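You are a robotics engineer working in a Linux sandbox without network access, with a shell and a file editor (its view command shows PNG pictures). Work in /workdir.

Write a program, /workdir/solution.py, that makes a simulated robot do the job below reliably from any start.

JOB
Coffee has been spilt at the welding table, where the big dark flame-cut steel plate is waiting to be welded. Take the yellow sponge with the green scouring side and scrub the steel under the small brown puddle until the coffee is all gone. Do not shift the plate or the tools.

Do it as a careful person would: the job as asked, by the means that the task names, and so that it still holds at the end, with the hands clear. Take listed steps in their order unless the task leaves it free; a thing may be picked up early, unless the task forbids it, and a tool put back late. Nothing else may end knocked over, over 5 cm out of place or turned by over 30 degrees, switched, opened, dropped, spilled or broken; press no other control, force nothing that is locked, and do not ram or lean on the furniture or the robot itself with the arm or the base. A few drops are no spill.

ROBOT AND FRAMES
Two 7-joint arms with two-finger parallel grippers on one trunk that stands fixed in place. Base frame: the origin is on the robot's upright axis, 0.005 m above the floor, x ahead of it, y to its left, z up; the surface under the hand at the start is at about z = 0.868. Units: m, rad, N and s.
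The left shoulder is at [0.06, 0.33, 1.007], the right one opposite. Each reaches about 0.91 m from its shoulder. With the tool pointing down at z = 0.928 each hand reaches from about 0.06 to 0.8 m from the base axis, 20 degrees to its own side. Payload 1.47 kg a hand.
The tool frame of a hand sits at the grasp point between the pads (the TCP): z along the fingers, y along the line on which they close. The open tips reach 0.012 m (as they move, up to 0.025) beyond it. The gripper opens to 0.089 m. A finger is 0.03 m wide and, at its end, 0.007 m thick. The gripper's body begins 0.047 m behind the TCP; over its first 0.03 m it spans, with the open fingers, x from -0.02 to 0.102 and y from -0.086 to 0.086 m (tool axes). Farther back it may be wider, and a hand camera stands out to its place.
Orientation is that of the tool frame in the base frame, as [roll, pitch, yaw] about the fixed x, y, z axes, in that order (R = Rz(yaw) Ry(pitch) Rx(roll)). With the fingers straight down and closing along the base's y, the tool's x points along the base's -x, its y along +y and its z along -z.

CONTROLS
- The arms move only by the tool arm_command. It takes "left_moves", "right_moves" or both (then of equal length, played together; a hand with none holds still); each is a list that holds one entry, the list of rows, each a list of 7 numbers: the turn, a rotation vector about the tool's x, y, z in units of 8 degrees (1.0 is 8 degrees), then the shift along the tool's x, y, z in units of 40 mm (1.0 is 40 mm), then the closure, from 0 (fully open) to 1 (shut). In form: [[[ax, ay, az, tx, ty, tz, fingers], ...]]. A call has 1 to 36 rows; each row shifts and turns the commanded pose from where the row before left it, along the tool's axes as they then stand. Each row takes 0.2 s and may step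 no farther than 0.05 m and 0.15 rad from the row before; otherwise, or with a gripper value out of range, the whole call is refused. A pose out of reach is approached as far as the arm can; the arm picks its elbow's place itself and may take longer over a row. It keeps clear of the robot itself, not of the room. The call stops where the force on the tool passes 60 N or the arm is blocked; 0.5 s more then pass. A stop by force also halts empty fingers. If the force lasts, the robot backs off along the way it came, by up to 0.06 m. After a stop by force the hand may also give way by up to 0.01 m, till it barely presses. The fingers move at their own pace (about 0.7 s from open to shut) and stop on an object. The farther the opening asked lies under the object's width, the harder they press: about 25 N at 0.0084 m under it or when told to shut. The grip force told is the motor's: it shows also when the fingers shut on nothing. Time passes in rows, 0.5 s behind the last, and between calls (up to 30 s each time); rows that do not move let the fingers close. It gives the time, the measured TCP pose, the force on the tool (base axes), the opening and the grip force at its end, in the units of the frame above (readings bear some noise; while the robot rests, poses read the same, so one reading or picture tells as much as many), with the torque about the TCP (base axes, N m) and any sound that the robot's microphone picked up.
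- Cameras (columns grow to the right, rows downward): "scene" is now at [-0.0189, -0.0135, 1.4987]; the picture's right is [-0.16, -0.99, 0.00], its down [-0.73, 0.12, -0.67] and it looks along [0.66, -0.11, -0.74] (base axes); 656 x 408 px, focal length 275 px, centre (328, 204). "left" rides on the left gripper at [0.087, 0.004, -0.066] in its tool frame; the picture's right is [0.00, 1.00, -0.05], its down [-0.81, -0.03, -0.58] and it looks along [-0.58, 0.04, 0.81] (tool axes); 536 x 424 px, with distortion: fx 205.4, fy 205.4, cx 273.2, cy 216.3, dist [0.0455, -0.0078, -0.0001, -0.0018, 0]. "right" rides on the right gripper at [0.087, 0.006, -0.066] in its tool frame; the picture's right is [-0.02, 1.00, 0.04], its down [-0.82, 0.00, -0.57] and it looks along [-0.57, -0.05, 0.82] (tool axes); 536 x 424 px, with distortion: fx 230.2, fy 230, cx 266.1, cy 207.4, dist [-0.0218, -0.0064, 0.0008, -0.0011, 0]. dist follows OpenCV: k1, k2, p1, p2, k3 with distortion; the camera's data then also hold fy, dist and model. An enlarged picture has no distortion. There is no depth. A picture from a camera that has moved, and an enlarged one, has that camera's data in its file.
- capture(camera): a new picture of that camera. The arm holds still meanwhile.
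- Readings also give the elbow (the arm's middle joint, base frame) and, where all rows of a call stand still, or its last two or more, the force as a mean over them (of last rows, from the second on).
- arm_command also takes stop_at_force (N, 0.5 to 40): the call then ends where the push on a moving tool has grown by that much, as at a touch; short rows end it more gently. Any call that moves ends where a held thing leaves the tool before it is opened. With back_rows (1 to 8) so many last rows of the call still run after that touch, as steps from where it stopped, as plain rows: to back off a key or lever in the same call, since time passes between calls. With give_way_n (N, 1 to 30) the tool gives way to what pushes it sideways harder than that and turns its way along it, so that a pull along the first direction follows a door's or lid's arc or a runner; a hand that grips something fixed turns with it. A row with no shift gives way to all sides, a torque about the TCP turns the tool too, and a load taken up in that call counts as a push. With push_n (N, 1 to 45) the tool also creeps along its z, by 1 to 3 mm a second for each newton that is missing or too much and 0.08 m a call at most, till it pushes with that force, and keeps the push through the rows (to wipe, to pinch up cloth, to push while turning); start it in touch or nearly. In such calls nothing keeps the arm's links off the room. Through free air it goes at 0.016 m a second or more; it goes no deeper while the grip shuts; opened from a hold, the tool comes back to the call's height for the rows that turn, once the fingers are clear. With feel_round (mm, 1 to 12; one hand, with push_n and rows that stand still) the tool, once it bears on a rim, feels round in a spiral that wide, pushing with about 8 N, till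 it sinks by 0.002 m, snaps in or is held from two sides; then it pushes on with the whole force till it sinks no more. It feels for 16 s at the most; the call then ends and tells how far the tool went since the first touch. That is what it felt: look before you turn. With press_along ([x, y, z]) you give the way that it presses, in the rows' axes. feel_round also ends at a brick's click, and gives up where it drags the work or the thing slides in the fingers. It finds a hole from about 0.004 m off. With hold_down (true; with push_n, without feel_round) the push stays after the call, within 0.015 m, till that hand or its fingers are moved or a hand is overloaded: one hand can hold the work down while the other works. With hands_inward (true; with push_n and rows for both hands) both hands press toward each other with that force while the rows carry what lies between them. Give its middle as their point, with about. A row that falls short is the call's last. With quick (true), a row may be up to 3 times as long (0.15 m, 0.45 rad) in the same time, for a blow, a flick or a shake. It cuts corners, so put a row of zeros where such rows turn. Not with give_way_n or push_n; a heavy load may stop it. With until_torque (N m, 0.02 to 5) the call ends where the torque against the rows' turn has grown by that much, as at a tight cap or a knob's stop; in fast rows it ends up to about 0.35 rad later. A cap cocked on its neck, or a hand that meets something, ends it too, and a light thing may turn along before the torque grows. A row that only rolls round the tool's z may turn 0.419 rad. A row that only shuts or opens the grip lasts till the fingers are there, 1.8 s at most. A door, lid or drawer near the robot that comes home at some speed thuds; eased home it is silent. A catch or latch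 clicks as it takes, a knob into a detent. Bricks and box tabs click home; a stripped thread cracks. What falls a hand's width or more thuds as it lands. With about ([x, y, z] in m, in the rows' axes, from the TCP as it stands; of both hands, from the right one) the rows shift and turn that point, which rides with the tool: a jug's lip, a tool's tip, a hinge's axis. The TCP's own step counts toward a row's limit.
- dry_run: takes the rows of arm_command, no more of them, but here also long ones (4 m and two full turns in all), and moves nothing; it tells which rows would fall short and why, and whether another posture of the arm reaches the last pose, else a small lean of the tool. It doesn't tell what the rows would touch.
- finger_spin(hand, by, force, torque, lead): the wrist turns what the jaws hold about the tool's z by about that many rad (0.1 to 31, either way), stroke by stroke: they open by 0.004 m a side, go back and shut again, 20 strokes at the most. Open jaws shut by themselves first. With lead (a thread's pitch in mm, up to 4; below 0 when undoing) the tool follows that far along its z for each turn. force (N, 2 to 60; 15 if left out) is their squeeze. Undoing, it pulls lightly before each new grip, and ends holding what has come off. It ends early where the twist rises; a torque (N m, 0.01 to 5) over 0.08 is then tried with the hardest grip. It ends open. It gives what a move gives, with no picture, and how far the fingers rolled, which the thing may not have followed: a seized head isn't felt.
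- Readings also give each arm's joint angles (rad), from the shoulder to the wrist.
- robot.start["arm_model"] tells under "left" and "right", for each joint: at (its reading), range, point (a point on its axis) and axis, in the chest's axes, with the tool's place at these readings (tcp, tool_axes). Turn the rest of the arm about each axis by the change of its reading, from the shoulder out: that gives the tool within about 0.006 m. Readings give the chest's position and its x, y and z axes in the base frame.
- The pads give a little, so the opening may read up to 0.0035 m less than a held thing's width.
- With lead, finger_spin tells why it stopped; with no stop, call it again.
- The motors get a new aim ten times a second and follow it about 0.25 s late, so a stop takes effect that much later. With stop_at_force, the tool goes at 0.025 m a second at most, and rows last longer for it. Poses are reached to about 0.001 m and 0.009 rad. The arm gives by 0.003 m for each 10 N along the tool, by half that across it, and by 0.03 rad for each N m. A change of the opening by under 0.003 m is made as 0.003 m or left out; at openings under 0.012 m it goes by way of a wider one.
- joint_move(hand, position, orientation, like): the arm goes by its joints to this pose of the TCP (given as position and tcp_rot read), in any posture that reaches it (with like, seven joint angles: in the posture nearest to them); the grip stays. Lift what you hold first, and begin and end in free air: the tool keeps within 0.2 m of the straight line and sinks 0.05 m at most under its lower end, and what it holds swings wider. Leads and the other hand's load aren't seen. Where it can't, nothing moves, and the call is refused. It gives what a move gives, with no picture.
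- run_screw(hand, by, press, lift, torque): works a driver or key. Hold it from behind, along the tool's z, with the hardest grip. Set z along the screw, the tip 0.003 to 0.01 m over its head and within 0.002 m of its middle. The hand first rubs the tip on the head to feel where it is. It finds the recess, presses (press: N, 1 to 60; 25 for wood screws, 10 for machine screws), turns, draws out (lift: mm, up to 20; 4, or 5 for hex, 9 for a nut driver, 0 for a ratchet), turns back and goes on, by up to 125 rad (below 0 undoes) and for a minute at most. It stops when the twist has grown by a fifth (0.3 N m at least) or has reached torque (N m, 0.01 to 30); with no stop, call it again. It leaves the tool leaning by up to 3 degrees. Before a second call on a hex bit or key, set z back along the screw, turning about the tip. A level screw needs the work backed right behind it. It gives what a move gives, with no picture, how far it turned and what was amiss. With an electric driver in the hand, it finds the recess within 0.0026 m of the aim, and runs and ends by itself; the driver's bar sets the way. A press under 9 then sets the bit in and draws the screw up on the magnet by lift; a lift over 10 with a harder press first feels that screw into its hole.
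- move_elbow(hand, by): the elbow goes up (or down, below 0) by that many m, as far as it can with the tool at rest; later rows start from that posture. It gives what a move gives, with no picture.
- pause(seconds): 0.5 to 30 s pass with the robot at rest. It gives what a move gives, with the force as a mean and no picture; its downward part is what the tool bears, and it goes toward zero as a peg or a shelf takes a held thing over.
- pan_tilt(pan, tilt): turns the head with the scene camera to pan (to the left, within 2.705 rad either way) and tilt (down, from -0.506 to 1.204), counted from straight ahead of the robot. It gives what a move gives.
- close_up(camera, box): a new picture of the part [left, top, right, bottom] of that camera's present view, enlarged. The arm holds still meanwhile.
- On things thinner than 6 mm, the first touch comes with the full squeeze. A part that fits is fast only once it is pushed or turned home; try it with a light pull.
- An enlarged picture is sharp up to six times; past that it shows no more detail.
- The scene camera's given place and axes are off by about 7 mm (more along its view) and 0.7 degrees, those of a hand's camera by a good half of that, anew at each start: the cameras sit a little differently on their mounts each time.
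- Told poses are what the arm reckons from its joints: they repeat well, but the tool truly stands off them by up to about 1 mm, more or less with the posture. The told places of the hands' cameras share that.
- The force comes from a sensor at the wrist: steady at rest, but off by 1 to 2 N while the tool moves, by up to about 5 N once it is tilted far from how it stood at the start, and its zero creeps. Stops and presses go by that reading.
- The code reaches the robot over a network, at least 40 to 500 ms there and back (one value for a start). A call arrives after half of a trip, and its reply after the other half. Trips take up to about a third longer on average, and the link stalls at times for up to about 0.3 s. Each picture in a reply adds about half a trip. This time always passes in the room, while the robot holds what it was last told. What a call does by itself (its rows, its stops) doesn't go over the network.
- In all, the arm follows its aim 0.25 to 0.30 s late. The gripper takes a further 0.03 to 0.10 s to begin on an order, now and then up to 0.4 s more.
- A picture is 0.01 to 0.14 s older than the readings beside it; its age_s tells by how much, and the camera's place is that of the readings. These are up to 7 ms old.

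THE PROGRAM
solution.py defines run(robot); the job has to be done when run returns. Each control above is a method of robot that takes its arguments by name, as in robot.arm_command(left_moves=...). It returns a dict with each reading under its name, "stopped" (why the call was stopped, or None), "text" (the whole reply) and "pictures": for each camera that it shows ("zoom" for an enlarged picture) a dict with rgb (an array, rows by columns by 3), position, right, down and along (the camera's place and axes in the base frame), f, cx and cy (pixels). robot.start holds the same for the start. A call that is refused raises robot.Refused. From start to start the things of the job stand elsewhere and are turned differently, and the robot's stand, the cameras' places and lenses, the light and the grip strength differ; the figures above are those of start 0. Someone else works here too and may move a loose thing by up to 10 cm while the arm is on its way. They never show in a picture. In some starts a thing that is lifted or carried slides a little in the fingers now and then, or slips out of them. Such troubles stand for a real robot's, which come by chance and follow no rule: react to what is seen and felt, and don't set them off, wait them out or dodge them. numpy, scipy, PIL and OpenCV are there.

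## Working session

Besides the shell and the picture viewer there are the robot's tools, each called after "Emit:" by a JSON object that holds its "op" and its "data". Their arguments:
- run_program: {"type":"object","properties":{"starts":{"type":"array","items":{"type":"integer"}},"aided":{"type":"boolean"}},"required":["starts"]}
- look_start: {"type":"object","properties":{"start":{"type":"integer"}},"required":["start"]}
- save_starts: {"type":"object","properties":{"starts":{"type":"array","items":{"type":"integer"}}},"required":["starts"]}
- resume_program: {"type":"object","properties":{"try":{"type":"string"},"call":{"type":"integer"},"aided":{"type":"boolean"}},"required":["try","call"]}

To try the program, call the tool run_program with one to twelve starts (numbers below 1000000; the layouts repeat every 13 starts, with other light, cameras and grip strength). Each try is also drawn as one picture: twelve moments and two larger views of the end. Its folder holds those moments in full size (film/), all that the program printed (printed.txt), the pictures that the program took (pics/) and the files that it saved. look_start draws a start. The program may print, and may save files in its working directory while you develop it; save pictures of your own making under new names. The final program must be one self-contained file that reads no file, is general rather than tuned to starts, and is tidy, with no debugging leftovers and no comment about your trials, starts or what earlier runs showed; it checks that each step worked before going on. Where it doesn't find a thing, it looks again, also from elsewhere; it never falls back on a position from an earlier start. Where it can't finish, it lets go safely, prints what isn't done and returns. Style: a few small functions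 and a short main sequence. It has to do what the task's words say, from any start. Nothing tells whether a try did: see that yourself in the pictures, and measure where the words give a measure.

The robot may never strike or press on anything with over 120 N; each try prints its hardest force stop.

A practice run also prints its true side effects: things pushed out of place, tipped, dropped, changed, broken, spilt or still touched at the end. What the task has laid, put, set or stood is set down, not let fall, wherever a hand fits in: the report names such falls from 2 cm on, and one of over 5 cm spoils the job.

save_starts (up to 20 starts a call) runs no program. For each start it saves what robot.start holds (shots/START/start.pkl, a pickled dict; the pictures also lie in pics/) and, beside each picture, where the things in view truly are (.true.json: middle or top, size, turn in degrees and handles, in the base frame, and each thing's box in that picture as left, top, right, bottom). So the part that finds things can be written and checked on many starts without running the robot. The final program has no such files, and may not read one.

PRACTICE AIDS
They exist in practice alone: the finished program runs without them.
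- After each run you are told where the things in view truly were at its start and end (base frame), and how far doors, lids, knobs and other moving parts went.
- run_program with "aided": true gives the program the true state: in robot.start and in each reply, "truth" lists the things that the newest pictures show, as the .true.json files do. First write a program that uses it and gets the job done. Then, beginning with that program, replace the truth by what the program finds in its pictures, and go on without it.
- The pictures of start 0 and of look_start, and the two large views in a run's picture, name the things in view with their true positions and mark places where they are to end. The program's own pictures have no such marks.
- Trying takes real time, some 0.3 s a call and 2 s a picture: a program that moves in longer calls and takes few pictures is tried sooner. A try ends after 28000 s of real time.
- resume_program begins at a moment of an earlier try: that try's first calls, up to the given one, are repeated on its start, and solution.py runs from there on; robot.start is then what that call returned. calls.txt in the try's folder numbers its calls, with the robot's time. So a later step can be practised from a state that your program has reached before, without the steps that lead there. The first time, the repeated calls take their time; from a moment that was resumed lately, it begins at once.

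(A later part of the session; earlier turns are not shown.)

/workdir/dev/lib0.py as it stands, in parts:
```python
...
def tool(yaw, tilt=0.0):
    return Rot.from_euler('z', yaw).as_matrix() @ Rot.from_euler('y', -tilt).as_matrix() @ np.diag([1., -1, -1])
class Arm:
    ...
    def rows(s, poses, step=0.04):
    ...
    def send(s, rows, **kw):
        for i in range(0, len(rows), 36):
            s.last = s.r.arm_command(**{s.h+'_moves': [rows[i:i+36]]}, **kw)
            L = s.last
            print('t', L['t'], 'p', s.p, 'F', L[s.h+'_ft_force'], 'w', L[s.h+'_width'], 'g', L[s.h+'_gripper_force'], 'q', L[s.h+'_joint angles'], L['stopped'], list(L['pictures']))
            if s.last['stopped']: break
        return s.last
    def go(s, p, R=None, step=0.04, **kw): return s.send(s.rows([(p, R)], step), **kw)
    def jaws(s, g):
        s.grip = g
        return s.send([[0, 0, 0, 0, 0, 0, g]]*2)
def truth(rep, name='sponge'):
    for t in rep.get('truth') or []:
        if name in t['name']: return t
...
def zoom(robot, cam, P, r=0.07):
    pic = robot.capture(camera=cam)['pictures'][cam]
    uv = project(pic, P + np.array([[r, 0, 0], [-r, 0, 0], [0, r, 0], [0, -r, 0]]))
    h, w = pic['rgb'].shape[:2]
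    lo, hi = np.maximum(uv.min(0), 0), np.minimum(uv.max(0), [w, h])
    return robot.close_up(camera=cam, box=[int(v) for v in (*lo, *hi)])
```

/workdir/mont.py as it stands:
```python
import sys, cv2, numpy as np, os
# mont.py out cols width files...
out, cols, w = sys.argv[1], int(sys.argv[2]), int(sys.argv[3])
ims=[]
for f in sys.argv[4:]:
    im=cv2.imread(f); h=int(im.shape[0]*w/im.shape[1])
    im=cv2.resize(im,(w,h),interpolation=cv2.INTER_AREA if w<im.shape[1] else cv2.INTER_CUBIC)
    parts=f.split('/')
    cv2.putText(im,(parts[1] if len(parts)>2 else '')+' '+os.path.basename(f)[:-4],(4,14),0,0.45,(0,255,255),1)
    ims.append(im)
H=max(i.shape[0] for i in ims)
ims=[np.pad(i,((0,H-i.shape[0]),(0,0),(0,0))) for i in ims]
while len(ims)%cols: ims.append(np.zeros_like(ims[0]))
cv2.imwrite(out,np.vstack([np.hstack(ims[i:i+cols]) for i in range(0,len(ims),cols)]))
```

Emit:
{"op": "run_program", "data": {"starts": [0], "aided": true}}

```text
start 0: the program ran to its end; ended at 103 s after 104 calls; force stops 0; side effects: none; picture: runs/004_start0/film.png
truly, at the start (base frame, m): sponge middle [0.248, 0.078, 0.884]; pliers jaw middle [0.416, -0.221, 0.873], turned to -0.0 degrees (shut 0.0, open 28.0); long pliers middle [0.429, -0.219, 0.874], turned -66.0 degrees; marker cap middle [0.339, 0.448, 0.876], turned -172.0 degrees; marker pen middle [0.386, 0.455, 0.876], turned -172.0 degrees; flame-cut crank plate middle [0.61, -0.03, 0.882], turned -176.0 degrees; draw bolt middle [0.347, -0.481, 0.88], turned 107.0 degrees; calculator middle [0.641, -0.368, 0.918], turned 159.0 degrees; large washer middle [0.264, 0.477, 0.871], turned 144.0 degrees
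truly, at the end (base frame, m): sponge middle [0.248, 0.078, 0.884]; tape measure middle [0.274, 0.568, 0.899], turned 166.0 degrees; marker cap middle [0.339, 0.448, 0.876], turned -172.0 degrees; large washer middle [0.264, 0.477, 0.871], turned 144.0 degrees; marker pen middle [0.386, 0.455, 0.876], turned -172.0 degrees; pliers jaw middle [0.416, -0.221, 0.873], turned to -0.0 degrees (shut 0.0, open 28.0); long pliers middle [0.429, -0.219, 0.874], turned -66.0 degrees; flame-cut crank plate middle [0.61, -0.03, 0.882], turned -176.0 degrees
truly, parts that move: pliers jaw turns from 0 (shut) to 28 (open) degrees: -0 at the start, -0 to -0 on the way, -0 at the end; welding gun trigger slides from 0 (shut) to 6 (open) mm: -0 at the start, -0 to -0 on the way, -0 at the end
0.51, -0.4, 1.527, 0.211, 1.138, -0.969] None []
{'name': 'sponge', 'centre': [0.624, -0.121, 0.911], 'corners': [[0.635, -0.171, 0.899], [0.667, -0.095, 0.922], [0.611, -0.072, 0.922], [0.582, -0.149, 0.899]], 'top_z': 0.928}
t 81.0 p [ 0.6238 -0.1174  0.9874] F [0.0, 0.1, -0.4] w 0.0387 g 8.5 q [0.651, 0.475, -0.391, 1.382, 0.183, 1.316, -0.946] None []
t 82.4 p [ 0.5902 -0.2005  0.9957] F [-0.2, -0.1, -0.1] w 0.0387 g 8.9 q [0.614, 0.257, -0.429, 1.662, 0.113, 1.243, -1.038] None []
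{'name': 'sponge', 'centre': [0.59, -0.201, 0.978], 'corners': [[0.604, -0.25, 0.966], [0.633, -0.175, 0.965], [0.577, -0.152, 0.965], [0.547, -0.227, 0.966]], 'top_z': 0.994}
t 84.2 p [ 0.6238 -0.1173  0.9452] F [0.2, -0.3, 0.2] w 0.0387 g 8.5 q [0.67, 0.499, -0.405, 1.471, 0.202, 1.213, -0.96] None []
t 85.9 p [ 0.6231 -0.1165  0.9288] F [-0.2, -0.2, 0.5] w 0.0387 g 8.9 q [0.667, 0.508, -0.393, 1.503, 0.204, 1.171, -0.962] stopped in row 1 (right hand): the force on the tool changed by as much as was asked; the commanded pose now lies on the row's line, as far along as the tool got []
t 90.5 p [ 0.6248 -0.1214  0.9193] F [-5.6, -6.7, 17.0] w 0.0396 g 11.0 q [0.639, 0.513, -0.365, 1.52, 0.194, 1.143, -0.963] None []
{'name': 'sponge', 'centre': [0.624, -0.122, 0.91], 'corners': [[0.634, -0.173, 0.898], [0.667, -0.096, 0.922], [0.611, -0.074, 0.922], [0.583, -0.151, 0.898]], 'top_z': 0.928}
t 91.7 p [ 0.6232 -0.1163  0.9823] F [-0.5, 0.4, -0.4] w 0.0387 g 8.9 q [0.627, 0.476, -0.356, 1.388, 0.166, 1.307, -0.937] None []
t 93.1 p [ 0.5899 -0.2014  0.9952] F [0.0, 0.0, -0.2] w 0.0387 g 9.0 q [0.583, 0.255, -0.394, 1.662, 0.103, 1.246, -1.033] None []
{'name': 'sponge', 'centre': [0.59, -0.202, 0.979], 'corners': [[0.602, -0.251, 0.967], [0.632, -0.174, 0.991], [0.579, -0.152, 0.99], [0.547, -0.227, 0.967]], 'top_z': 0.995}
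t 96.6 p [0.2486 0.0774 0.9538] F [0.4, 0.0, 0.2] w 0.0387 g 8.9 q [1.026, -0.056, 0.108, 2.145, 0.01, 1.049, -1.131] None []
t 99.8 p [0.2484 0.0785 0.8996] F [0.1, -0.3, 0.3] w 0.0387 g 9.1 q [1.019, 0.019, 0.122, 2.224, -0.01, 0.901, -1.112] stopped in row 2 (right hand): the force on the tool changed by as much as was asked; the commanded pose now lies on the row's line, as far along as the tool got []
t 101.2 p [0.2484 0.0783 0.8994] F [0.0, -0.1, 0.1] w 0.0888 g 0.1 q [1.019, 0.017, 0.122, 2.225, -0.01, 0.901, -1.114] None []
t 102.7 p [0.2482 0.0771 1.0336] F [-0.3, 0.1, -0.2] w 0.0888 g 0.1 q [1.0, -0.103, 0.134, 1.962, 0.009, 1.283, -1.129] None []
```

```bash
cd /workdir; P=runs/004_start0/pics; Z=($(ls $P/*zoom.png)); python3 mont.py /tmp/a.png 5 320 $(for i in 0 2 4 6 8 1 3 5 7 9 10 12 14 16 18 11 13 15 17 19; do echo ${Z[$i]}; done); grep -B1 "0.91[0-9]*\]," runs/004_start0/printed.txt | grep '^t' | cut -c1-80
```

```text
t 28.1 p [ 0.6227 -0.117   0.9271] F [0.1, 0.4, 2.5] w 0.0387 g 9.5 q [0.768, 0.
t 36.3 p [ 0.6224 -0.1178  0.9267] F [-0.5, -1.1, 2.6] w 0.0387 g 9.5 q [0.756, 
t 44.5 p [ 0.6235 -0.1184  0.9266] F [-1.2, -1.2, 2.5] w 0.0387 g 9.6 q [0.74, 0
t 53.6 p [ 0.623  -0.1193  0.9264] F [-0.6, -1.1, 2.7] w 0.0387 g 9.0 q [0.723, 
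t 61.9 p [ 0.6238 -0.1181  0.9248] F [-1.8, -2.0, 5.4] w 0.0393 g 9.5 q [0.709, 
t 71.0 p [ 0.6247 -0.1184  0.9242] F [-1.3, -2.4, 5.9] w 0.0393 g 10.0 q [0.688,
t 79.8 p [ 0.6249 -0.1201  0.9217] F [-2.7, -3.6, 9.9] w 0.0393 g 10.5 q [0.668,
t 90.5 p [ 0.6248 -0.1214  0.9193] F [-5.6, -6.7, 17.0] w 0.0396 g 11.0 q [0.639
```

View /tmp/a.png

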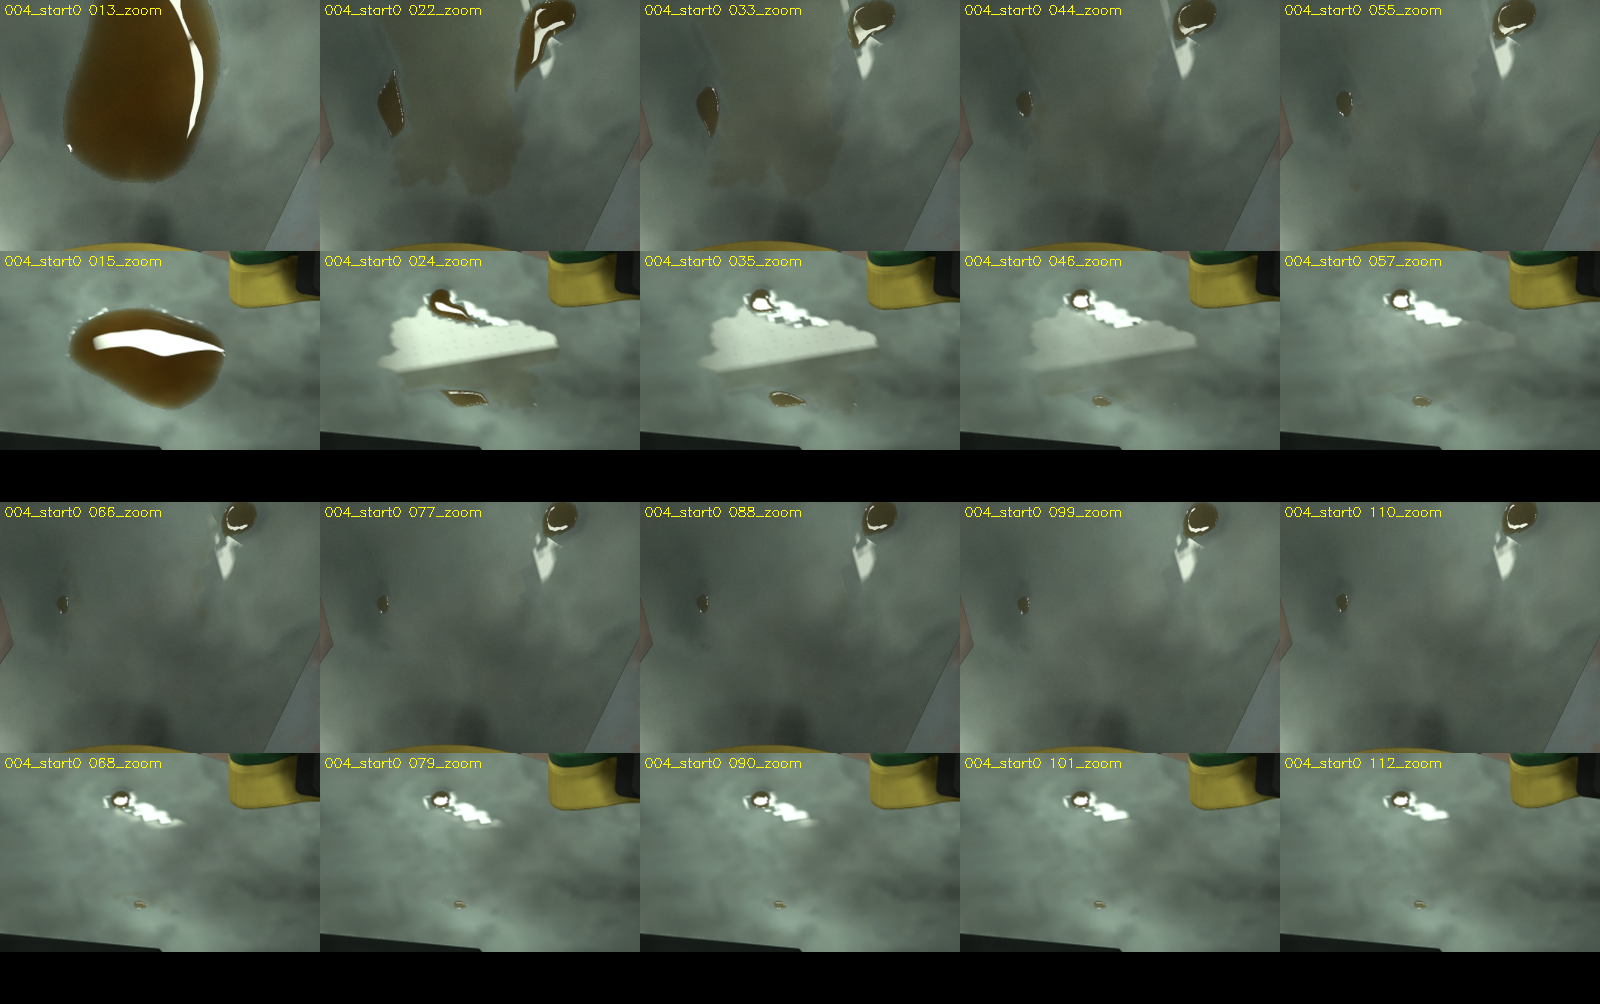

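```bash
cd /workdir; cat > dev/e3.py <<'E'
def stretch(sh, p, R):
    d = p - 0.247*R[:, 2] - sh
    al = d @ R[:, 2]
    return np.hypot(al, np.linalg.norm(d - al*R[:, 2]) - 0.076)
def run(robot):
    a = Arm(robot, 'right'); sh = np.array([0.06, -0.33, 1.007])
    for pan in (-2.5, -1.5, 0.5, 1.5, 2.5, -0.4):
        r = robot.pan_tilt(pan=pan, tilt=0.6); print(list(r['pictures']), r['t'], r['head pan, tilt']); robot.capture(camera='scene')
    S = np.array([0.9, -0.139, 0.965]); yaw = np.arctan2(-0.155+0.183, 0.954-0.865)
    P = np.array([0.662, -0.682, 0.961])
    R = tool(yaw, 0.8)
    a.last = robot.joint_move(hand='right', position=[0.6, -0.25, 1.25], orientation=list(Rot.from_matrix(R).as_euler('xyz')), like=[0.2, 0, 0, 1.5, 0, 2.0, 0])
    print(a.last['text'])
    print(robot.dry_run(right_moves=[a.rows([(S+[0.05,0,0], R)])]))
    a.go(S+[-0.03, -0.01, 0.1], R); print(stretch(sh, a.p, a.R), a.last['right_elbow'])
    r = robot.capture(camera='right'); print(r.keys())
    a.jaws(0.6)
    a.go(S+[-0.005, 0, 0.045], R); print(stretch(sh, a.p, a.R), a.last['right_elbow'])
    for f in (1.5, 2, 3):
        a.go(S+[-0.005, 0, 0.0], R, step=0.004, stop_at_force=f)
        a.go(S+[-0.005, 0, 0.045], R)
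    a.jaws(0)
    robot.capture(camera='right')
    a.go(S+[-0.005, 0, -0.03], R, step=0.003, stop_at_force=3)
    a.go(S+[-0.005, 0, 0.003], R)
    a.jaws(0.6); print(truth(robot.capture(camera='right'))); zoom(robot, 'scene', S, 0.12)
    a.go(S+[-0.005, 0, 0.05], R, step=0.02); print(truth(robot.capture(camera='right'))); zoom(robot, 'scene', S, 0.12)
    Q = tool(-0.53, 0.8)
    a.go(P+[0, 0, 0.055], Q); print(a.last['right_elbow'])
    a.go(P+[0, 0, 0.015], Q, stop_at_force=2)
    c = a.p
    pts = [(x, y) for y in (-0.03, -0.01, 0.01, 0.03) for x in (0.03, -0.03)]
    r = a.send(a.rows([(c, None)]*3+[(c+Rot.from_euler('z', -0.53).apply([x, y, 0]), None) for x, y in pts], 0.02), push_n=6, press_along=list(a.R.T @ [0, 0, -1.]))
    print(r['text'])
    print(truth(robot.capture(camera='right')))
    a.go(P+[0, 0, 0.055], Q)
    print(truth(robot.capture(camera='right')))
    a.go(S+[-0.005, 0, 0.05], R)
    a.go(S+[-0.005, 0, -0.01], R, stop_at_force=2)
    a.jaws(0)
    a.go(S+[-0.005, 0, 0.045], R)
    print(truth(robot.capture(camera='right')))
    a.jaws(0.6)
    a.go(S+[-0.005, 0, 0.0], R, step=0.004, stop_at_force=2)
    c = a.p
    r = a.send(a.rows([(c, None)]*3+[(c+[-0.05, -0.1, 0], None)], 0.008), push_n=3, press_along=list(a.R.T @ [0, 0, -1.]))
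    print(truth(robot.capture(camera='right')))
    a.go(a.p+[0, 0, 0.1]); a.jaws(0)
    print(truth(robot.capture(camera='right')))
    a.go(P+[-0.03, 0.02, 0.13], tool(-0.53, 0.5))
    zoom(robot, 'right', P, 0.09)
E
cat dev/lib0.py dev/e3.py > solution.py
```

```text
(no output)
```

Emit:
{"op": "run_program", "data": {"starts": [11], "aided": true}}

```text
start 11: the program ran to its end; ended at 79 s after 57 calls; force stops 0; side effects: none; picture: runs/005_start11/film.png
truly, at the start (base frame, m): sponge middle [0.9, -0.139, 0.948]; pliers jaw middle [0.453, -0.505, 0.937], turned to 0.0 degrees (shut 0.0, open 28.0); long pliers middle [0.461, -0.518, 0.937], turned -137.0 degrees
truly, at the end (base frame, m): sponge middle [0.851, -0.231, 0.948]; flame-cut crank plate middle [0.721, -0.599, 0.946], turned 139.0 degrees; long pliers middle [0.461, -0.518, 0.937], turned -137.0 degrees; calculator middle [0.492, -0.882, 0.985], turned 114.0 degrees; pliers jaw middle [0.453, -0.505, 0.937], turned to 0.0 degrees (shut 0.0, open 28.0); stock catalog middle [0.519, -0.947, 0.955], turned 135.0 degrees; tacked tee joint middle [0.988, -0.794, 0.955], turned 96.0 degrees; welding gun trigger middle [0.778, -1.049, 0.95], slid to -0.0 (shut 0.0, open 0.006)
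truly, parts that move: pliers jaw turns from 0 (shut) to 28 (open) degrees: 0 at the start, 0 to 0 on the way, 0 at the end; vice jaw slides from 0 (shut) to 83 (open) mm: 31.2 at the start, 31.2 to 31.2 on the way, 31.2 at the end; welding gun trigger slides from 0 (shut) to 6 (open) mm: -0 at the start, -0 to -0 on the way, -0 at the end
0.642, -0.596, 0.964]], 'top_z': 0.996}
t 55.6 p [ 0.6606 -0.6807  1.0103] F [1.6, -0.1, -0.2] w 0.0372 g 7.3 q [-0.84, 0.346, 0.312, 1.855, -0.379, 0.178, 0.286] None []
{'name': 'sponge', 'centre': [0.668, -0.686, 0.983], 'corners': [[0.613, -0.693, 0.972], [0.689, -0.737, 0.971], [0.722, -0.679, 0.97], [0.647, -0.635, 0.972]], 'top_z': 1.003}
t 59.5 p [ 0.8959 -0.1398  1.0159] F [0.2, 1.6, -1.6] w 0.0372 g 7.0 q [0.021, 1.066, 0.503, 0.705, -0.489, 0.641, 0.068] None []
t 62.0 p [ 0.8955 -0.1395  0.9773] F [0.5, 0.8, -1.0] w 0.0372 g 8.0 q [0.002, 1.068, 0.476, 0.817, -0.504, 0.531, 0.103] stopped in row 2 (right hand): the force on the tool changed by as much as was asked; the commanded pose now lies on the row's line, as far along as the tool got []
t 63.4 p [ 0.8953 -0.1395  0.9771] F [0.2, 1.3, -1.9] w 0.0887 g 0.1 q [-0.002, 1.068, 0.482, 0.817, -0.503, 0.532, 0.093] None []
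t 65.0 p [ 0.8948 -0.1393  1.0094] F [0.1, 1.0, -1.9] w 0.0887 g 0.1 q [0.017, 1.061, 0.496, 0.731, -0.475, 0.625, 0.063] None []
{'name': 'sponge', 'centre': [0.902, -0.136, 0.948], 'corners': [[0.868, -0.181, 0.935], [0.956, -0.15, 0.935], [0.936, -0.091, 0.935], [0.848, -0.122, 0.935]], 'top_z': 0.965}
t 67.3 p [ 0.8946 -0.1394  1.0104] F [0.1, 1.3, -1.9] w 0.0355 g 0.0 q [0.017, 1.061, 0.496, 0.728, -0.473, 0.628, 0.061] None []
t 69.1 p [ 0.8953 -0.1391  0.9923] F [0.4, 1.0, -0.6] w 0.0355 g 0.8 q [0.009, 1.065, 0.485, 0.775, -0.48, 0.579, 0.073] stopped in row 7 (right hand): the force on the tool changed by as much as was asked; the commanded pose now lies on the row's line, as far along as the tool got []
t 73.1 p [ 0.8448 -0.236   0.9872] F [1.4, 2.8, 2.8] w 0.0355 g 0.1 q [-0.332, 0.771, 0.585, 1.372, -0.436, 0.325, 0.002] None []
{'name': 'sponge', 'centre': [0.853, -0.23, 0.948], 'corners': [[0.819, -0.275, 0.961], [0.908, -0.244, 0.937], [0.888, -0.185, 0.939], [0.799, -0.216, 0.935]], 'top_z': 0.968}
t 74.5 p [ 0.8445 -0.2378  1.0831] F [-0.2, 1.3, -1.6] w 0.0355 g 0.1 q [-0.325, 0.698, 0.634, 1.21, -0.367, 0.555, -0.044] None []
t 76.0 p [ 0.8444 -0.238   1.0825] F [0.3, 1.1, -1.8] w 0.0887 g 0.0 q [-0.325, 0.698, 0.634, 1.211, -0.367, 0.553, -0.044] None []
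{'name': 'sponge', 'centre': [0.851, -0.231, 0.948], 'corners': [[0.818, -0.276, 0.962], [0.906, -0.244, 0.935], [0.885, -0.186, 0.935], [0.797, -0.217, 0.935]], 'top_z': 0.965}
t 79.2 p [ 0.6322 -0.662   1.0921] F [0.8, -0.3, -0.5] w 0.0887 g 0.0 q [-0.871, 0.278, 0.405, 1.545, -0.161, 0.846, 0.099] None []
```

```bash
cd /workdir; grep -v '^left_\|^chest\|^head' runs/005_start11/printed.txt | cut -c1-420 | head -75;  P=runs/005_start11/pics; ls $P/*.png | xargs -n1 basename | tr '\n' ' '; python3 mont.py /tmp/a.png 4 400 $(ls $P/*scene.png | sed -n 2,7p) $P/*zoom.png $(ls $P/*right.png | sed -n '2p;3p;4p;5p;6p;9p;10p')
```

```text
[] 2.4 [-2.499, 0.599]
[] 4.3 [-1.499, 0.599]
[] 6.8 [0.499, 0.599]
[] 8.6 [1.497, 0.599]
[] 10.4 [2.499, 0.599]
[] 13.5 [-0.398, 0.599]
t: 18.0
right_position: [0.5999, -0.2496, 1.2503]
right_tcp_rot: [3.136, -0.797, 0.309]
right_ft_force: [0.0, 1.1, -1.8]
right_wrist_torque: [-0.04, -0.18, -0.11]
right_width: 0.0887
right_gripper_force: 0.1
right_joint angles: [-0.869, -0.398, 0.757, 1.836, 0.675, 0.897, -0.588]
right_elbow: [0.0369, -0.247, 1.292]
{'stopped': None, 'text': 'right hand would fall short: row 11, 12 (row 11: the arm is stretched; short by 0.015 m and 0.0 rad; no clear posture reaches the last pose from here)', 'right hand would fall short': 'row 11, 12 (row 11: the arm is stretched; short by 0.015 m and 0.0 rad; no clear posture reaches the last pose from here)', 'truth': [{'name': 'sponge', 'centre': [0.9, -0.139, 0.948], 'corners': [[0.865, -0.
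t 20.5 p [ 0.8703 -0.1479  1.0654] F [0.3, 1.1, -1.8] w 0.0887 g 0.1 q [-0.115, 0.918, 0.677, 0.894, -0.628, 0.674, 0.145] None []
0.6262714538020054 [0.3198, -0.3272, 1.152]
dict_keys(['stopped', 'text', 'taken', 'truth', 'pictures'])
t 22.0 p [ 0.8704 -0.1483  1.0655] F [0.4, 1.0, -1.9] w 0.0355 g 0.1 q [-0.12, 0.916, 0.677, 0.902, -0.625, 0.663, 0.147] None []
t 23.2 p [ 0.8949 -0.1391  1.0099] F [0.7, 1.3, -1.9] w 0.0355 g 0.1 q [-0.028, 1.086, 0.627, 0.73, -0.635, 0.644, 0.115] None []
0.6381800606632765 [0.3399, -0.3069, 1.106]
t 25.1 p [ 0.8952 -0.1399  0.9924] F [0.1, 0.8, -0.7] w 0.0355 g 0.2 q [-0.04, 1.087, 0.611, 0.777, -0.642, 0.593, 0.133] stopped in row 7 (right hand): the force on the tool changed by as much as was asked; the commanded pose now lies on the row's line, as far along as the tool got []
t 26.1 p [ 0.895  -0.1384  1.0092] F [0.3, 1.2, -1.8] w 0.0355 g 0.2 q [-0.017, 1.087, 0.611, 0.719, -0.628, 0.648, 0.124] None []
t 28.2 p [ 0.8955 -0.1376  0.9916] F [0.1, 1.2, -0.1] w 0.0355 g 0.5 q [-0.026, 1.091, 0.595, 0.763, -0.634, 0.6, 0.141] stopped in row 7 (right hand): the force on the tool changed by as much as was asked; the commanded pose now lies on the row's line, as far along as the tool got []
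t 29.1 p [ 0.8943 -0.1398  1.0089] F [0.4, 1.0, -1.6] w 0.0355 g 0.0 q [-0.031, 1.079, 0.618, 0.742, -0.611, 0.635, 0.103] None []
t 31.1 p [ 0.8952 -0.1401  0.9912] F [0.2, 1.1, 0.1] w 0.0355 g 0.5 q [-0.04, 1.086, 0.602, 0.784, -0.616, 0.586, 0.117] stopped in row 7 (right hand): the force on the tool changed by as much as was asked; the commanded pose now lies on the row's line, as far along as the tool got []
t 32.1 p [ 0.8947 -0.1381  1.0087] F [0.3, 1.2, -1.7] w 0.0355 g 0.0 q [-0.014, 1.082, 0.597, 0.723, -0.607, 0.646, 0.112] None []
t 33.4 p [ 0.8948 -0.1384  1.0092] F [0.4, 1.1, -1.9] w 0.0887 g 0.0 q [-0.014, 1.082, 0.597, 0.723, -0.607, 0.646, 0.112] None []
t 38.5 p [ 0.8955 -0.1383  0.9521] F [0.5, 0.7, -0.9] w 0.0887 g 0.1 q [-0.033, 1.112, 0.553, 0.831, -0.627, 0.51, 0.155] stopped in row 22 (right hand): the force on the tool changed by as much as was asked; the commanded pose now lies on the row's line, as far along as the tool got []
t 39.5 p [ 0.8948 -0.1393  0.967 ] F [0.4, 0.9, -1.6] w 0.0887 g 0.1 q [-0.038, 1.094, 0.565, 0.827, -0.613, 0.532, 0.143] None []
t 40.9 p [ 0.8948 -0.1391  0.9733] F [-0.6, 0.4, 2.1] w 0.0372 g 8.8 q [-0.035, 1.089, 0.565, 0.817, -0.613, 0.545, 0.143] None []
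{'name': 'sponge', 'centre': [0.902, -0.136, 0.949], 'corners': [[0.871, -0.182, 0.938], [0.955, -0.154, 0.936], [0.934, -0.091, 0.936], [0.85, -0.118, 0.938]], 'top_z': 0.968}
t 42.5 p [ 0.8954 -0.1392  1.0088] F [0.2, 1.3, -2.4] w 0.0375 g 7.1 q [-0.009, 1.08, 0.578, 0.721, -0.579, 0.639, 0.103] None []
{'name': 'sponge', 'centre': [0.904, -0.135, 0.982], 'corners': [[0.873, -0.181, 0.97], [0.956, -0.153, 0.97], [0.935, -0.09, 0.97], [0.852, -0.117, 0.97]], 'top_z': 1.002}
t 46.4 p [ 0.6652 -0.6824  1.0186] F [1.7, 0.5, -0.4] w 0.0375 g 7.0 q [-0.918, 0.36, 0.4, 1.827, -0.443, 0.194, 0.321] None []
[0.166, -0.436, 1.264]
t 47.9 p [ 0.6637 -0.6834  1.0057] F [1.6, 0.2, 1.1] w 0.038 g 7.8 q [-0.888, 0.372, 0.356, 1.847, -0.469, 0.154, 0.354] stopped in row 2 (right hand): the force on the tool changed by as much as was asked; the commanded pose now lies on the row's line, as far along as the tool got []
t 54.5 p [ 0.6549 -0.6415  1.0001] F [3.8, -1.4, 6.0] w 0.0375 g 9.0 q [-0.712, 0.279, 0.199, 1.976, -0.501, 0.089, 0.463] None []
t: 54.5
right_position: [0.6549, -0.6415, 1.0001]
right_tcp_rot: [3.14, -0.813, -0.526]
right_ft_force: [3.8, -1.4, 6.0]
right_wrist_torque: [-0.02, 0.04, -0.06]
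right_width: 0.0375
right_gripper_force: 9.0
right_joint angles: [-0.712, 0.279, 0.199, 1.976, -0.501, 0.089, 0.463]
right_elbow: [0.165, -0.407, 1.275]
right joints allow a turn about the tool's z of: [3.84, -4.014]
{'name': 'sponge', 'centre': [0.664, -0.646, 0.978], 'corners': [[0.61, -0.653, 0.964], [0.686, -0.697, 0.967], [0.719, -0.64, 0.966], [0.642, -0.596, 0.964]], 'top_z': 0.996}
t 55.6 p [ 0.6606 -0.6807  1.0103] F [1.6, -0.1, -0.2] w 0.0372 g 7.3 q [-0.84, 0.346, 0.312, 1.855, -0.379, 0.178, 0.286] None []
{'name': 'sponge', 'centre': [0.668, -0.686, 0.983], 'corners': [[0.613, -0.693, 0.972], [0.689, -0.737, 0.971], [0.722, -0.679, 0.97], [0.647, -0.635, 0.972]], 'top_z': 1.003}
t 59.5 p [ 0.8959 -0.1398  1.0159] F [0.2, 1.6, -1.6] w 0.0372 g 7.0 q [0.021, 1.066, 0.503, 0.705, -0.489, 0.641, 0.068] None []
t 62.0 p [ 0.8955 -0.1395  0.9773] F [0.5, 0.8, -1.0] w 0.0372 g 8.0 q [0.002, 1.068, 0.476, 0.817, -0.504, 0.531, 0.103] stopped in row 2 (right hand): the force on the tool changed by as much as was asked; the commanded pose now lies on the row's line, as far along as the tool got []
t 63.4 p [ 0.8953 -0.1395  0.9771] F [0.2, 1.3, -1.9] w 0.0887 g 0.1 q [-0.002, 1.068, 0.482, 0.817, -0.503, 0.532, 0.093] None []
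t 65.0 p [ 0.8948 -0.1393  1.0094] F [0.1, 1.0, -1.9] w 0.0887 g 0.1 q [0.017, 1.061, 0.496, 0.731, -0.475, 0.625, 0.063] None []
{'name': 'sponge', 'centre': [0.902, -0.136, 0.948], 'corners': [[0.868, -0.181, 0.935], [0.956, -0.15, 0.935], [0.936, -0.091, 0.935], [0.848, -0.122, 0.935]], 'top_z': 0.965}
t 67.3 p [ 0.8946 -0.1394  1.0104] F [0.1, 1.3, -1.9] w 0.0355 g 0.0 q [0.017, 1.061, 0.496, 0.728, -0.473, 0.628, 0.061] None []
t 69.1 p [ 0.8953 -0.1391  0.9923] F [0.4, 1.0, -0.6] w 0.0355 g 0.8 q [0.009, 1.065, 0.485, 0.775, -0.48, 0.579, 0.073] stopped in row 7 (right hand): the force on the tool changed by as much as was asked; the commanded pose now lies on the row's line, as far along as the tool got []
t 73.1 p [ 0.8448 -0.236   0.9872] F [1.4, 2.8, 2.8] w 0.0355 g 0.1 q [-0.332, 0.771, 0.585, 1.372, -0.436, 0.325, 0.002] None []
{'name': 'sponge', 'centre': [0.853, -0.23, 0.948], 'corners': [[0.819, -0.275, 0.961], [0.908, -0.244, 0.937], [0.888, -0.185, 0.939], [0.799, -0.216, 0.935]], 'top_z': 0.968}
t 74.5 p [ 0.8445 -0.2378  1.0831] F [-0.2, 1.3, -1.6] w 0.0355 g 0.1 q [-0.325, 0.698, 0.634, 1.21, -0.367, 0.555, -0.044] None []
t 76.0 p [ 0.8444 -0.238   1.0825] F [0.3, 1.1, -1.8] w 0.0887 g 0.0 q [-0.325, 0.698, 0.634, 1.211, -0.367, 0.553, -0.044] None []
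{'name': 'sponge', 'centre': [0.851, -0.231, 0.948], 'corners': [[0.818, -0.276, 0.962], [0.906, -0.244, 0.935], [0.885, -0.186, 0.935], [0.797, -0.217, 0.935]], 'top_z': 0.965}
t 79.2 p [ 0.6322 -0.662   1.0921] F [0.8, -0.3, -0.5] w 0.0887 g 0.0 q [-0.871, 0.278, 0.405, 1.545, -0.161, 0.846, 0.099] None []
000_left.png 000_right.png 000_scene.png 002_scene.png 004_scene.png 006_scene.png 008_scene.png 010_scene.png 012_scene.png 017_right.png 029_right.png 034_right.png 035_scene.png 036_zoom.png 038_right.png 039_scene.png 040_zoom.png 046_right.png 048_right.png 054_right.png 060_right.png 063_right.png 066_right.png 067_zoom.png 
```

View /tmp/a.png

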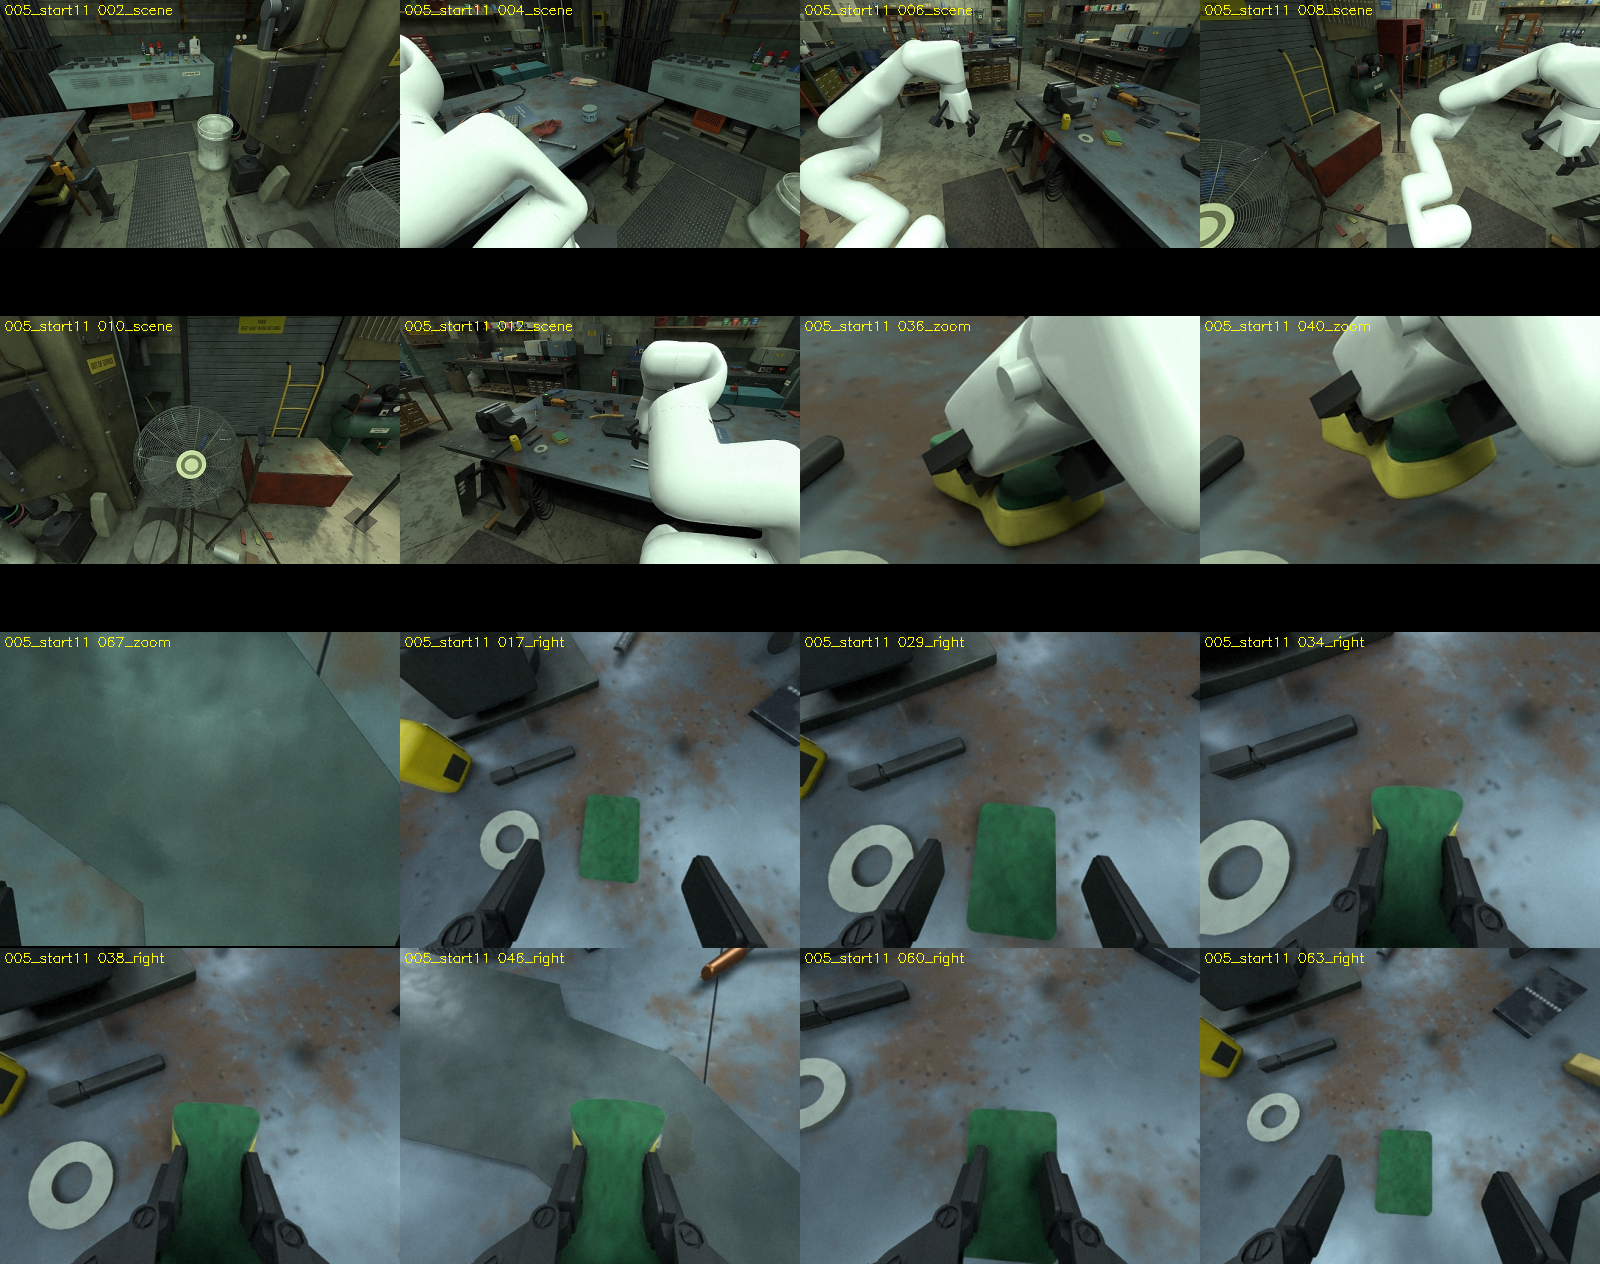

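```bash
cd /workdir; cat > dev/a_head.py <<'E'
"""Scrub the coffee off the steel plate with the sponge, and put the sponge back.

A hand's pose is a point, a heading (the way its camera side faces) and a lean (how far the
fingers swing from straight down toward the heading). Leaning lengthens the reach.
"""
from collections import namedtuple
from itertools import combinations, product

import cv2
import numpy as np
from numpy.linalg import norm
from scipy.spatial.transform import Rotation

UP = np.array([0.0, 0.0, 1.0])
OPEN = 0.089            # widest opening of the jaws
ARM_SPAN = 0.635        # shoulder to wrist, with the elbow still a little bent
HAND_LENGTH = 0.247     # wrist to TCP, along the tool
WRIST_OFFSET = 0.076    # wrist to TCP, across the tool
HIGH = 1.33             # height at which a hand passes over everything on the table


class Trouble(Exception):
    """A step did not work."""


def flat(heading):
    return np.array([np.cos(heading), np.sin(heading), 0.0])


def tool_axes(heading, lean):
    return Rotation.from_euler("xyz", [np.pi, -lean, heading])


def lens(pic):
    matrix = [[pic["f"], 0, pic["cx"]], [0, pic.get("fy", pic["f"]), pic["cy"]], [0, 0, 1]]
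    return np.array(matrix, float), np.array(pic.get("dist", np.zeros(5)), float)


def camera_axes(pic):
    return np.array([pic["right"], pic["down"], pic["along"]], float)


def to_pixels(pic, points):
    local = (np.reshape(points, (-1, 3)) - pic["position"]) @ camera_axes(pic).T
    return cv2.projectPoints(local, np.zeros(3), np.zeros(3), *lens(pic))[0][:, 0]


def to_rays(pic, pixels):
    plain = cv2.undistortPoints(np.array(pixels, float).reshape(-1, 1, 2), *lens(pic))[:, 0]
    rays = np.c_[plain, np.ones(len(plain))] @ camera_axes(pic)
    return rays / norm(rays, axis=1, keepdims=True)


def to_level(pic, pixels, z):
    rays = to_rays(pic, pixels)
    return pic["position"] + rays * (z - pic["position"][2]) / np.minimum(rays[:, 2:], -1e-3)


E
cat > dev/b_arm.py <<'E'
class Arm:
    """One arm with its hand and camera."""

    def __init__(self, robot, hand):
        self.robot, self.hand, self.reply, self.closure = robot, hand, robot.start, 0.0
        model = robot.start["arm_model"][hand]
        self.shoulder = np.add(robot.start["chest position"], model["point"][0])
        self.side = np.sign(self.shoulder[1])
        wound = model["at"][6] * model["axis"][6][2]   # headings count on through the wrist's turn
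        self.heading = wound + (self.read("tcp_rot")[2] - wound + np.pi) % (2 * np.pi) - np.pi
        self.lean = -self.read("tcp_rot")[1]

    def read(self, name):
        return np.array(self.reply[f"{self.hand}_{name}"])

    def bearing(self, point):
        return np.arctan2(*(point - self.shoulder)[1::-1])

    def distance(self, point):
        return norm((point - self.shoulder)[:2])

    def reaches(self, point, heading, lean):
        along = tool_axes(heading, lean).apply(UP)
        span = point - HAND_LENGTH * along - self.shoulder
        return np.hypot(span @ along, norm(np.cross(span, along)) - WRIST_OFFSET) < ARM_SPAN

    def command(self, rows, **options):
        """Play the rows; return why they were stopped, or None."""
        for first in range(0, len(rows), 36):
            moves = [[[*map(float, row), self.closure] for row in rows[first:first + 36]]]
            self.reply = self.robot.arm_command(**{f"{self.hand}_moves": moves}, **options)
            if self.reply["stopped"]:
                break
        return self.reply["stopped"]

    def rows(self, poses, step):
        """Rows through the poses (point, heading, lean), none longer than step."""
        point, axes = self.read("position"), Rotation.from_euler("xyz", self.read("tcp_rot"))
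        self.heading += (self.read("tcp_rot")[2] - self.heading + np.pi) % (2 * np.pi) - np.pi
        last, rows = np.r_[point, self.heading, -self.read("tcp_rot")[1]], []
        for goal in map(np.hstack, poses):
            count = int(max(norm((goal - last)[:3]) / step, norm((goal - last)[3:]) / 0.13)) + 1
            for pose in np.linspace(last, goal, count + 1)[1:]:
                turn = (axes.inv() * tool_axes(*pose[3:])).as_rotvec(degrees=True)
                rows.append(np.r_[turn / 8, axes.inv().apply(pose[:3] - point) / 0.04])
                point, axes = pose[:3], tool_axes(*pose[3:])
            last = goal
        self.heading, self.lean = last[3:]
        return rows

    def follow(self, poses, step=0.04, **options):
        stopped = self.command(self.rows(poses, step), **options)
        if stopped:
            raise Trouble(stopped)

    def jaws(self, opening):
        self.closure = float(1 - opening / OPEN)
        self.command(np.zeros((3, 6)))

    def picture(self):
        return self.robot.capture(camera=self.hand)["pictures"][self.hand]

    def swing(self, bearing, lean=0.85):
        """Rise, and circle the shoulder to a high lookout on that bearing."""
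        bearing = self.side * np.clip(self.side * bearing, -0.35, 1.9)
        arc = np.linspace(self.bearing(self.read("position")), bearing, 5)
        hub = np.r_[self.shoulder[:2], HIGH]
        self.follow([(hub + 0.5 * flat(angle), angle, lean) for angle in arc])

    def look_down_on(self, point):
        """Bring the camera over the point, or as near to that as the arm reaches."""
        heading = self.bearing(point)
        lean = np.interp(self.distance(point), [0.7, 0.9], [0.4, 0.9])
        over = point + 0.12 * UP - 0.04 * flat(heading)
        while not self.reaches(over, heading, lean):
            over -= 0.01 * flat(heading)
        self.follow([(over, heading, lean)])
        return self.picture()


E
cat > dev/e4.py <<'E'
PUD = {0:[0.623,-0.117,0.895],1:[0.885,-0.229,0.961],2:[0.815,0.547,1.003],3:[0.658,-0.064,0.91],4:[0.62,-0.66,0.987],5:[0.078,-0.922,0.978],6:[0.63,-0.704,0.98],7:[0.65,-0.65,0.969],8:[0.839,-0.113,0.958],9:[0.547,-0.788,1.004],10:[0.554,-0.177,0.879],11:[0.662,-0.682,0.961],12:[0.583,-0.169,0.854]}
SP = {0:[0.248,0.078],1:[0.748,0.253],2:[0.353,0.669],3:[0.445,0.106],4:[0.64,-0.281],5:[0.487,-0.818],6:[0.689,-0.157],7:[0.813,-0.098],8:[0.517,0.141],9:[0.811,-0.326],10:[0.233,0.057],11:[0.9,-0.139],12:[0.344,-0.044]}
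def run(robot):
    def tr(r): return [t['centre'] for t in r['truth'] if t['name']=='sponge']
    S = np.array(tr(robot.start)[0]) + [0, 0, 0.016]
    k = min(SP, key=lambda k: norm(S[:2]-SP[k])); P = np.array(PUD[k])
    arms = [Arm(robot, h) for h in ('left', 'right')]
    pan = robot.start['head pan, tilt'][0]
    def st(a, w): print(w, a.hand, a.reply['t'], a.read('position'), a.read('joint angles'), a.read('elbow'))
    for d in (0, 0.8, -0.8, 0):
        for a in sorted(arms, key=lambda a: -a.side*(pan+d - a.bearing(a.read('position')))):
            a.swing(pan+d); st(a, 'swing')
        if d == 0 and a.reply['t'] > 25: break
        for a in arms: a.picture()
        robot.pan_tilt(pan=pan+d, tilt=0.8); print(tr(robot.capture(camera='scene')))
    a, b = sorted(arms, key=lambda a: a.distance(P))
    b.swing(b.side*1.2)
    a.look_down_on(P); st(a, 'puddle')
    a.reply = robot.move_elbow(hand=a.hand, by=0.2); st(a, 'elbow'); print(a.reply['stopped'])
    a.look_down_on(S); st(a, 'sponge')
    print(tr(robot.capture(camera=a.hand)))
E
cat dev/a_head.py dev/b_arm.py dev/e4.py > solution.py
```

```text
(no output)
```

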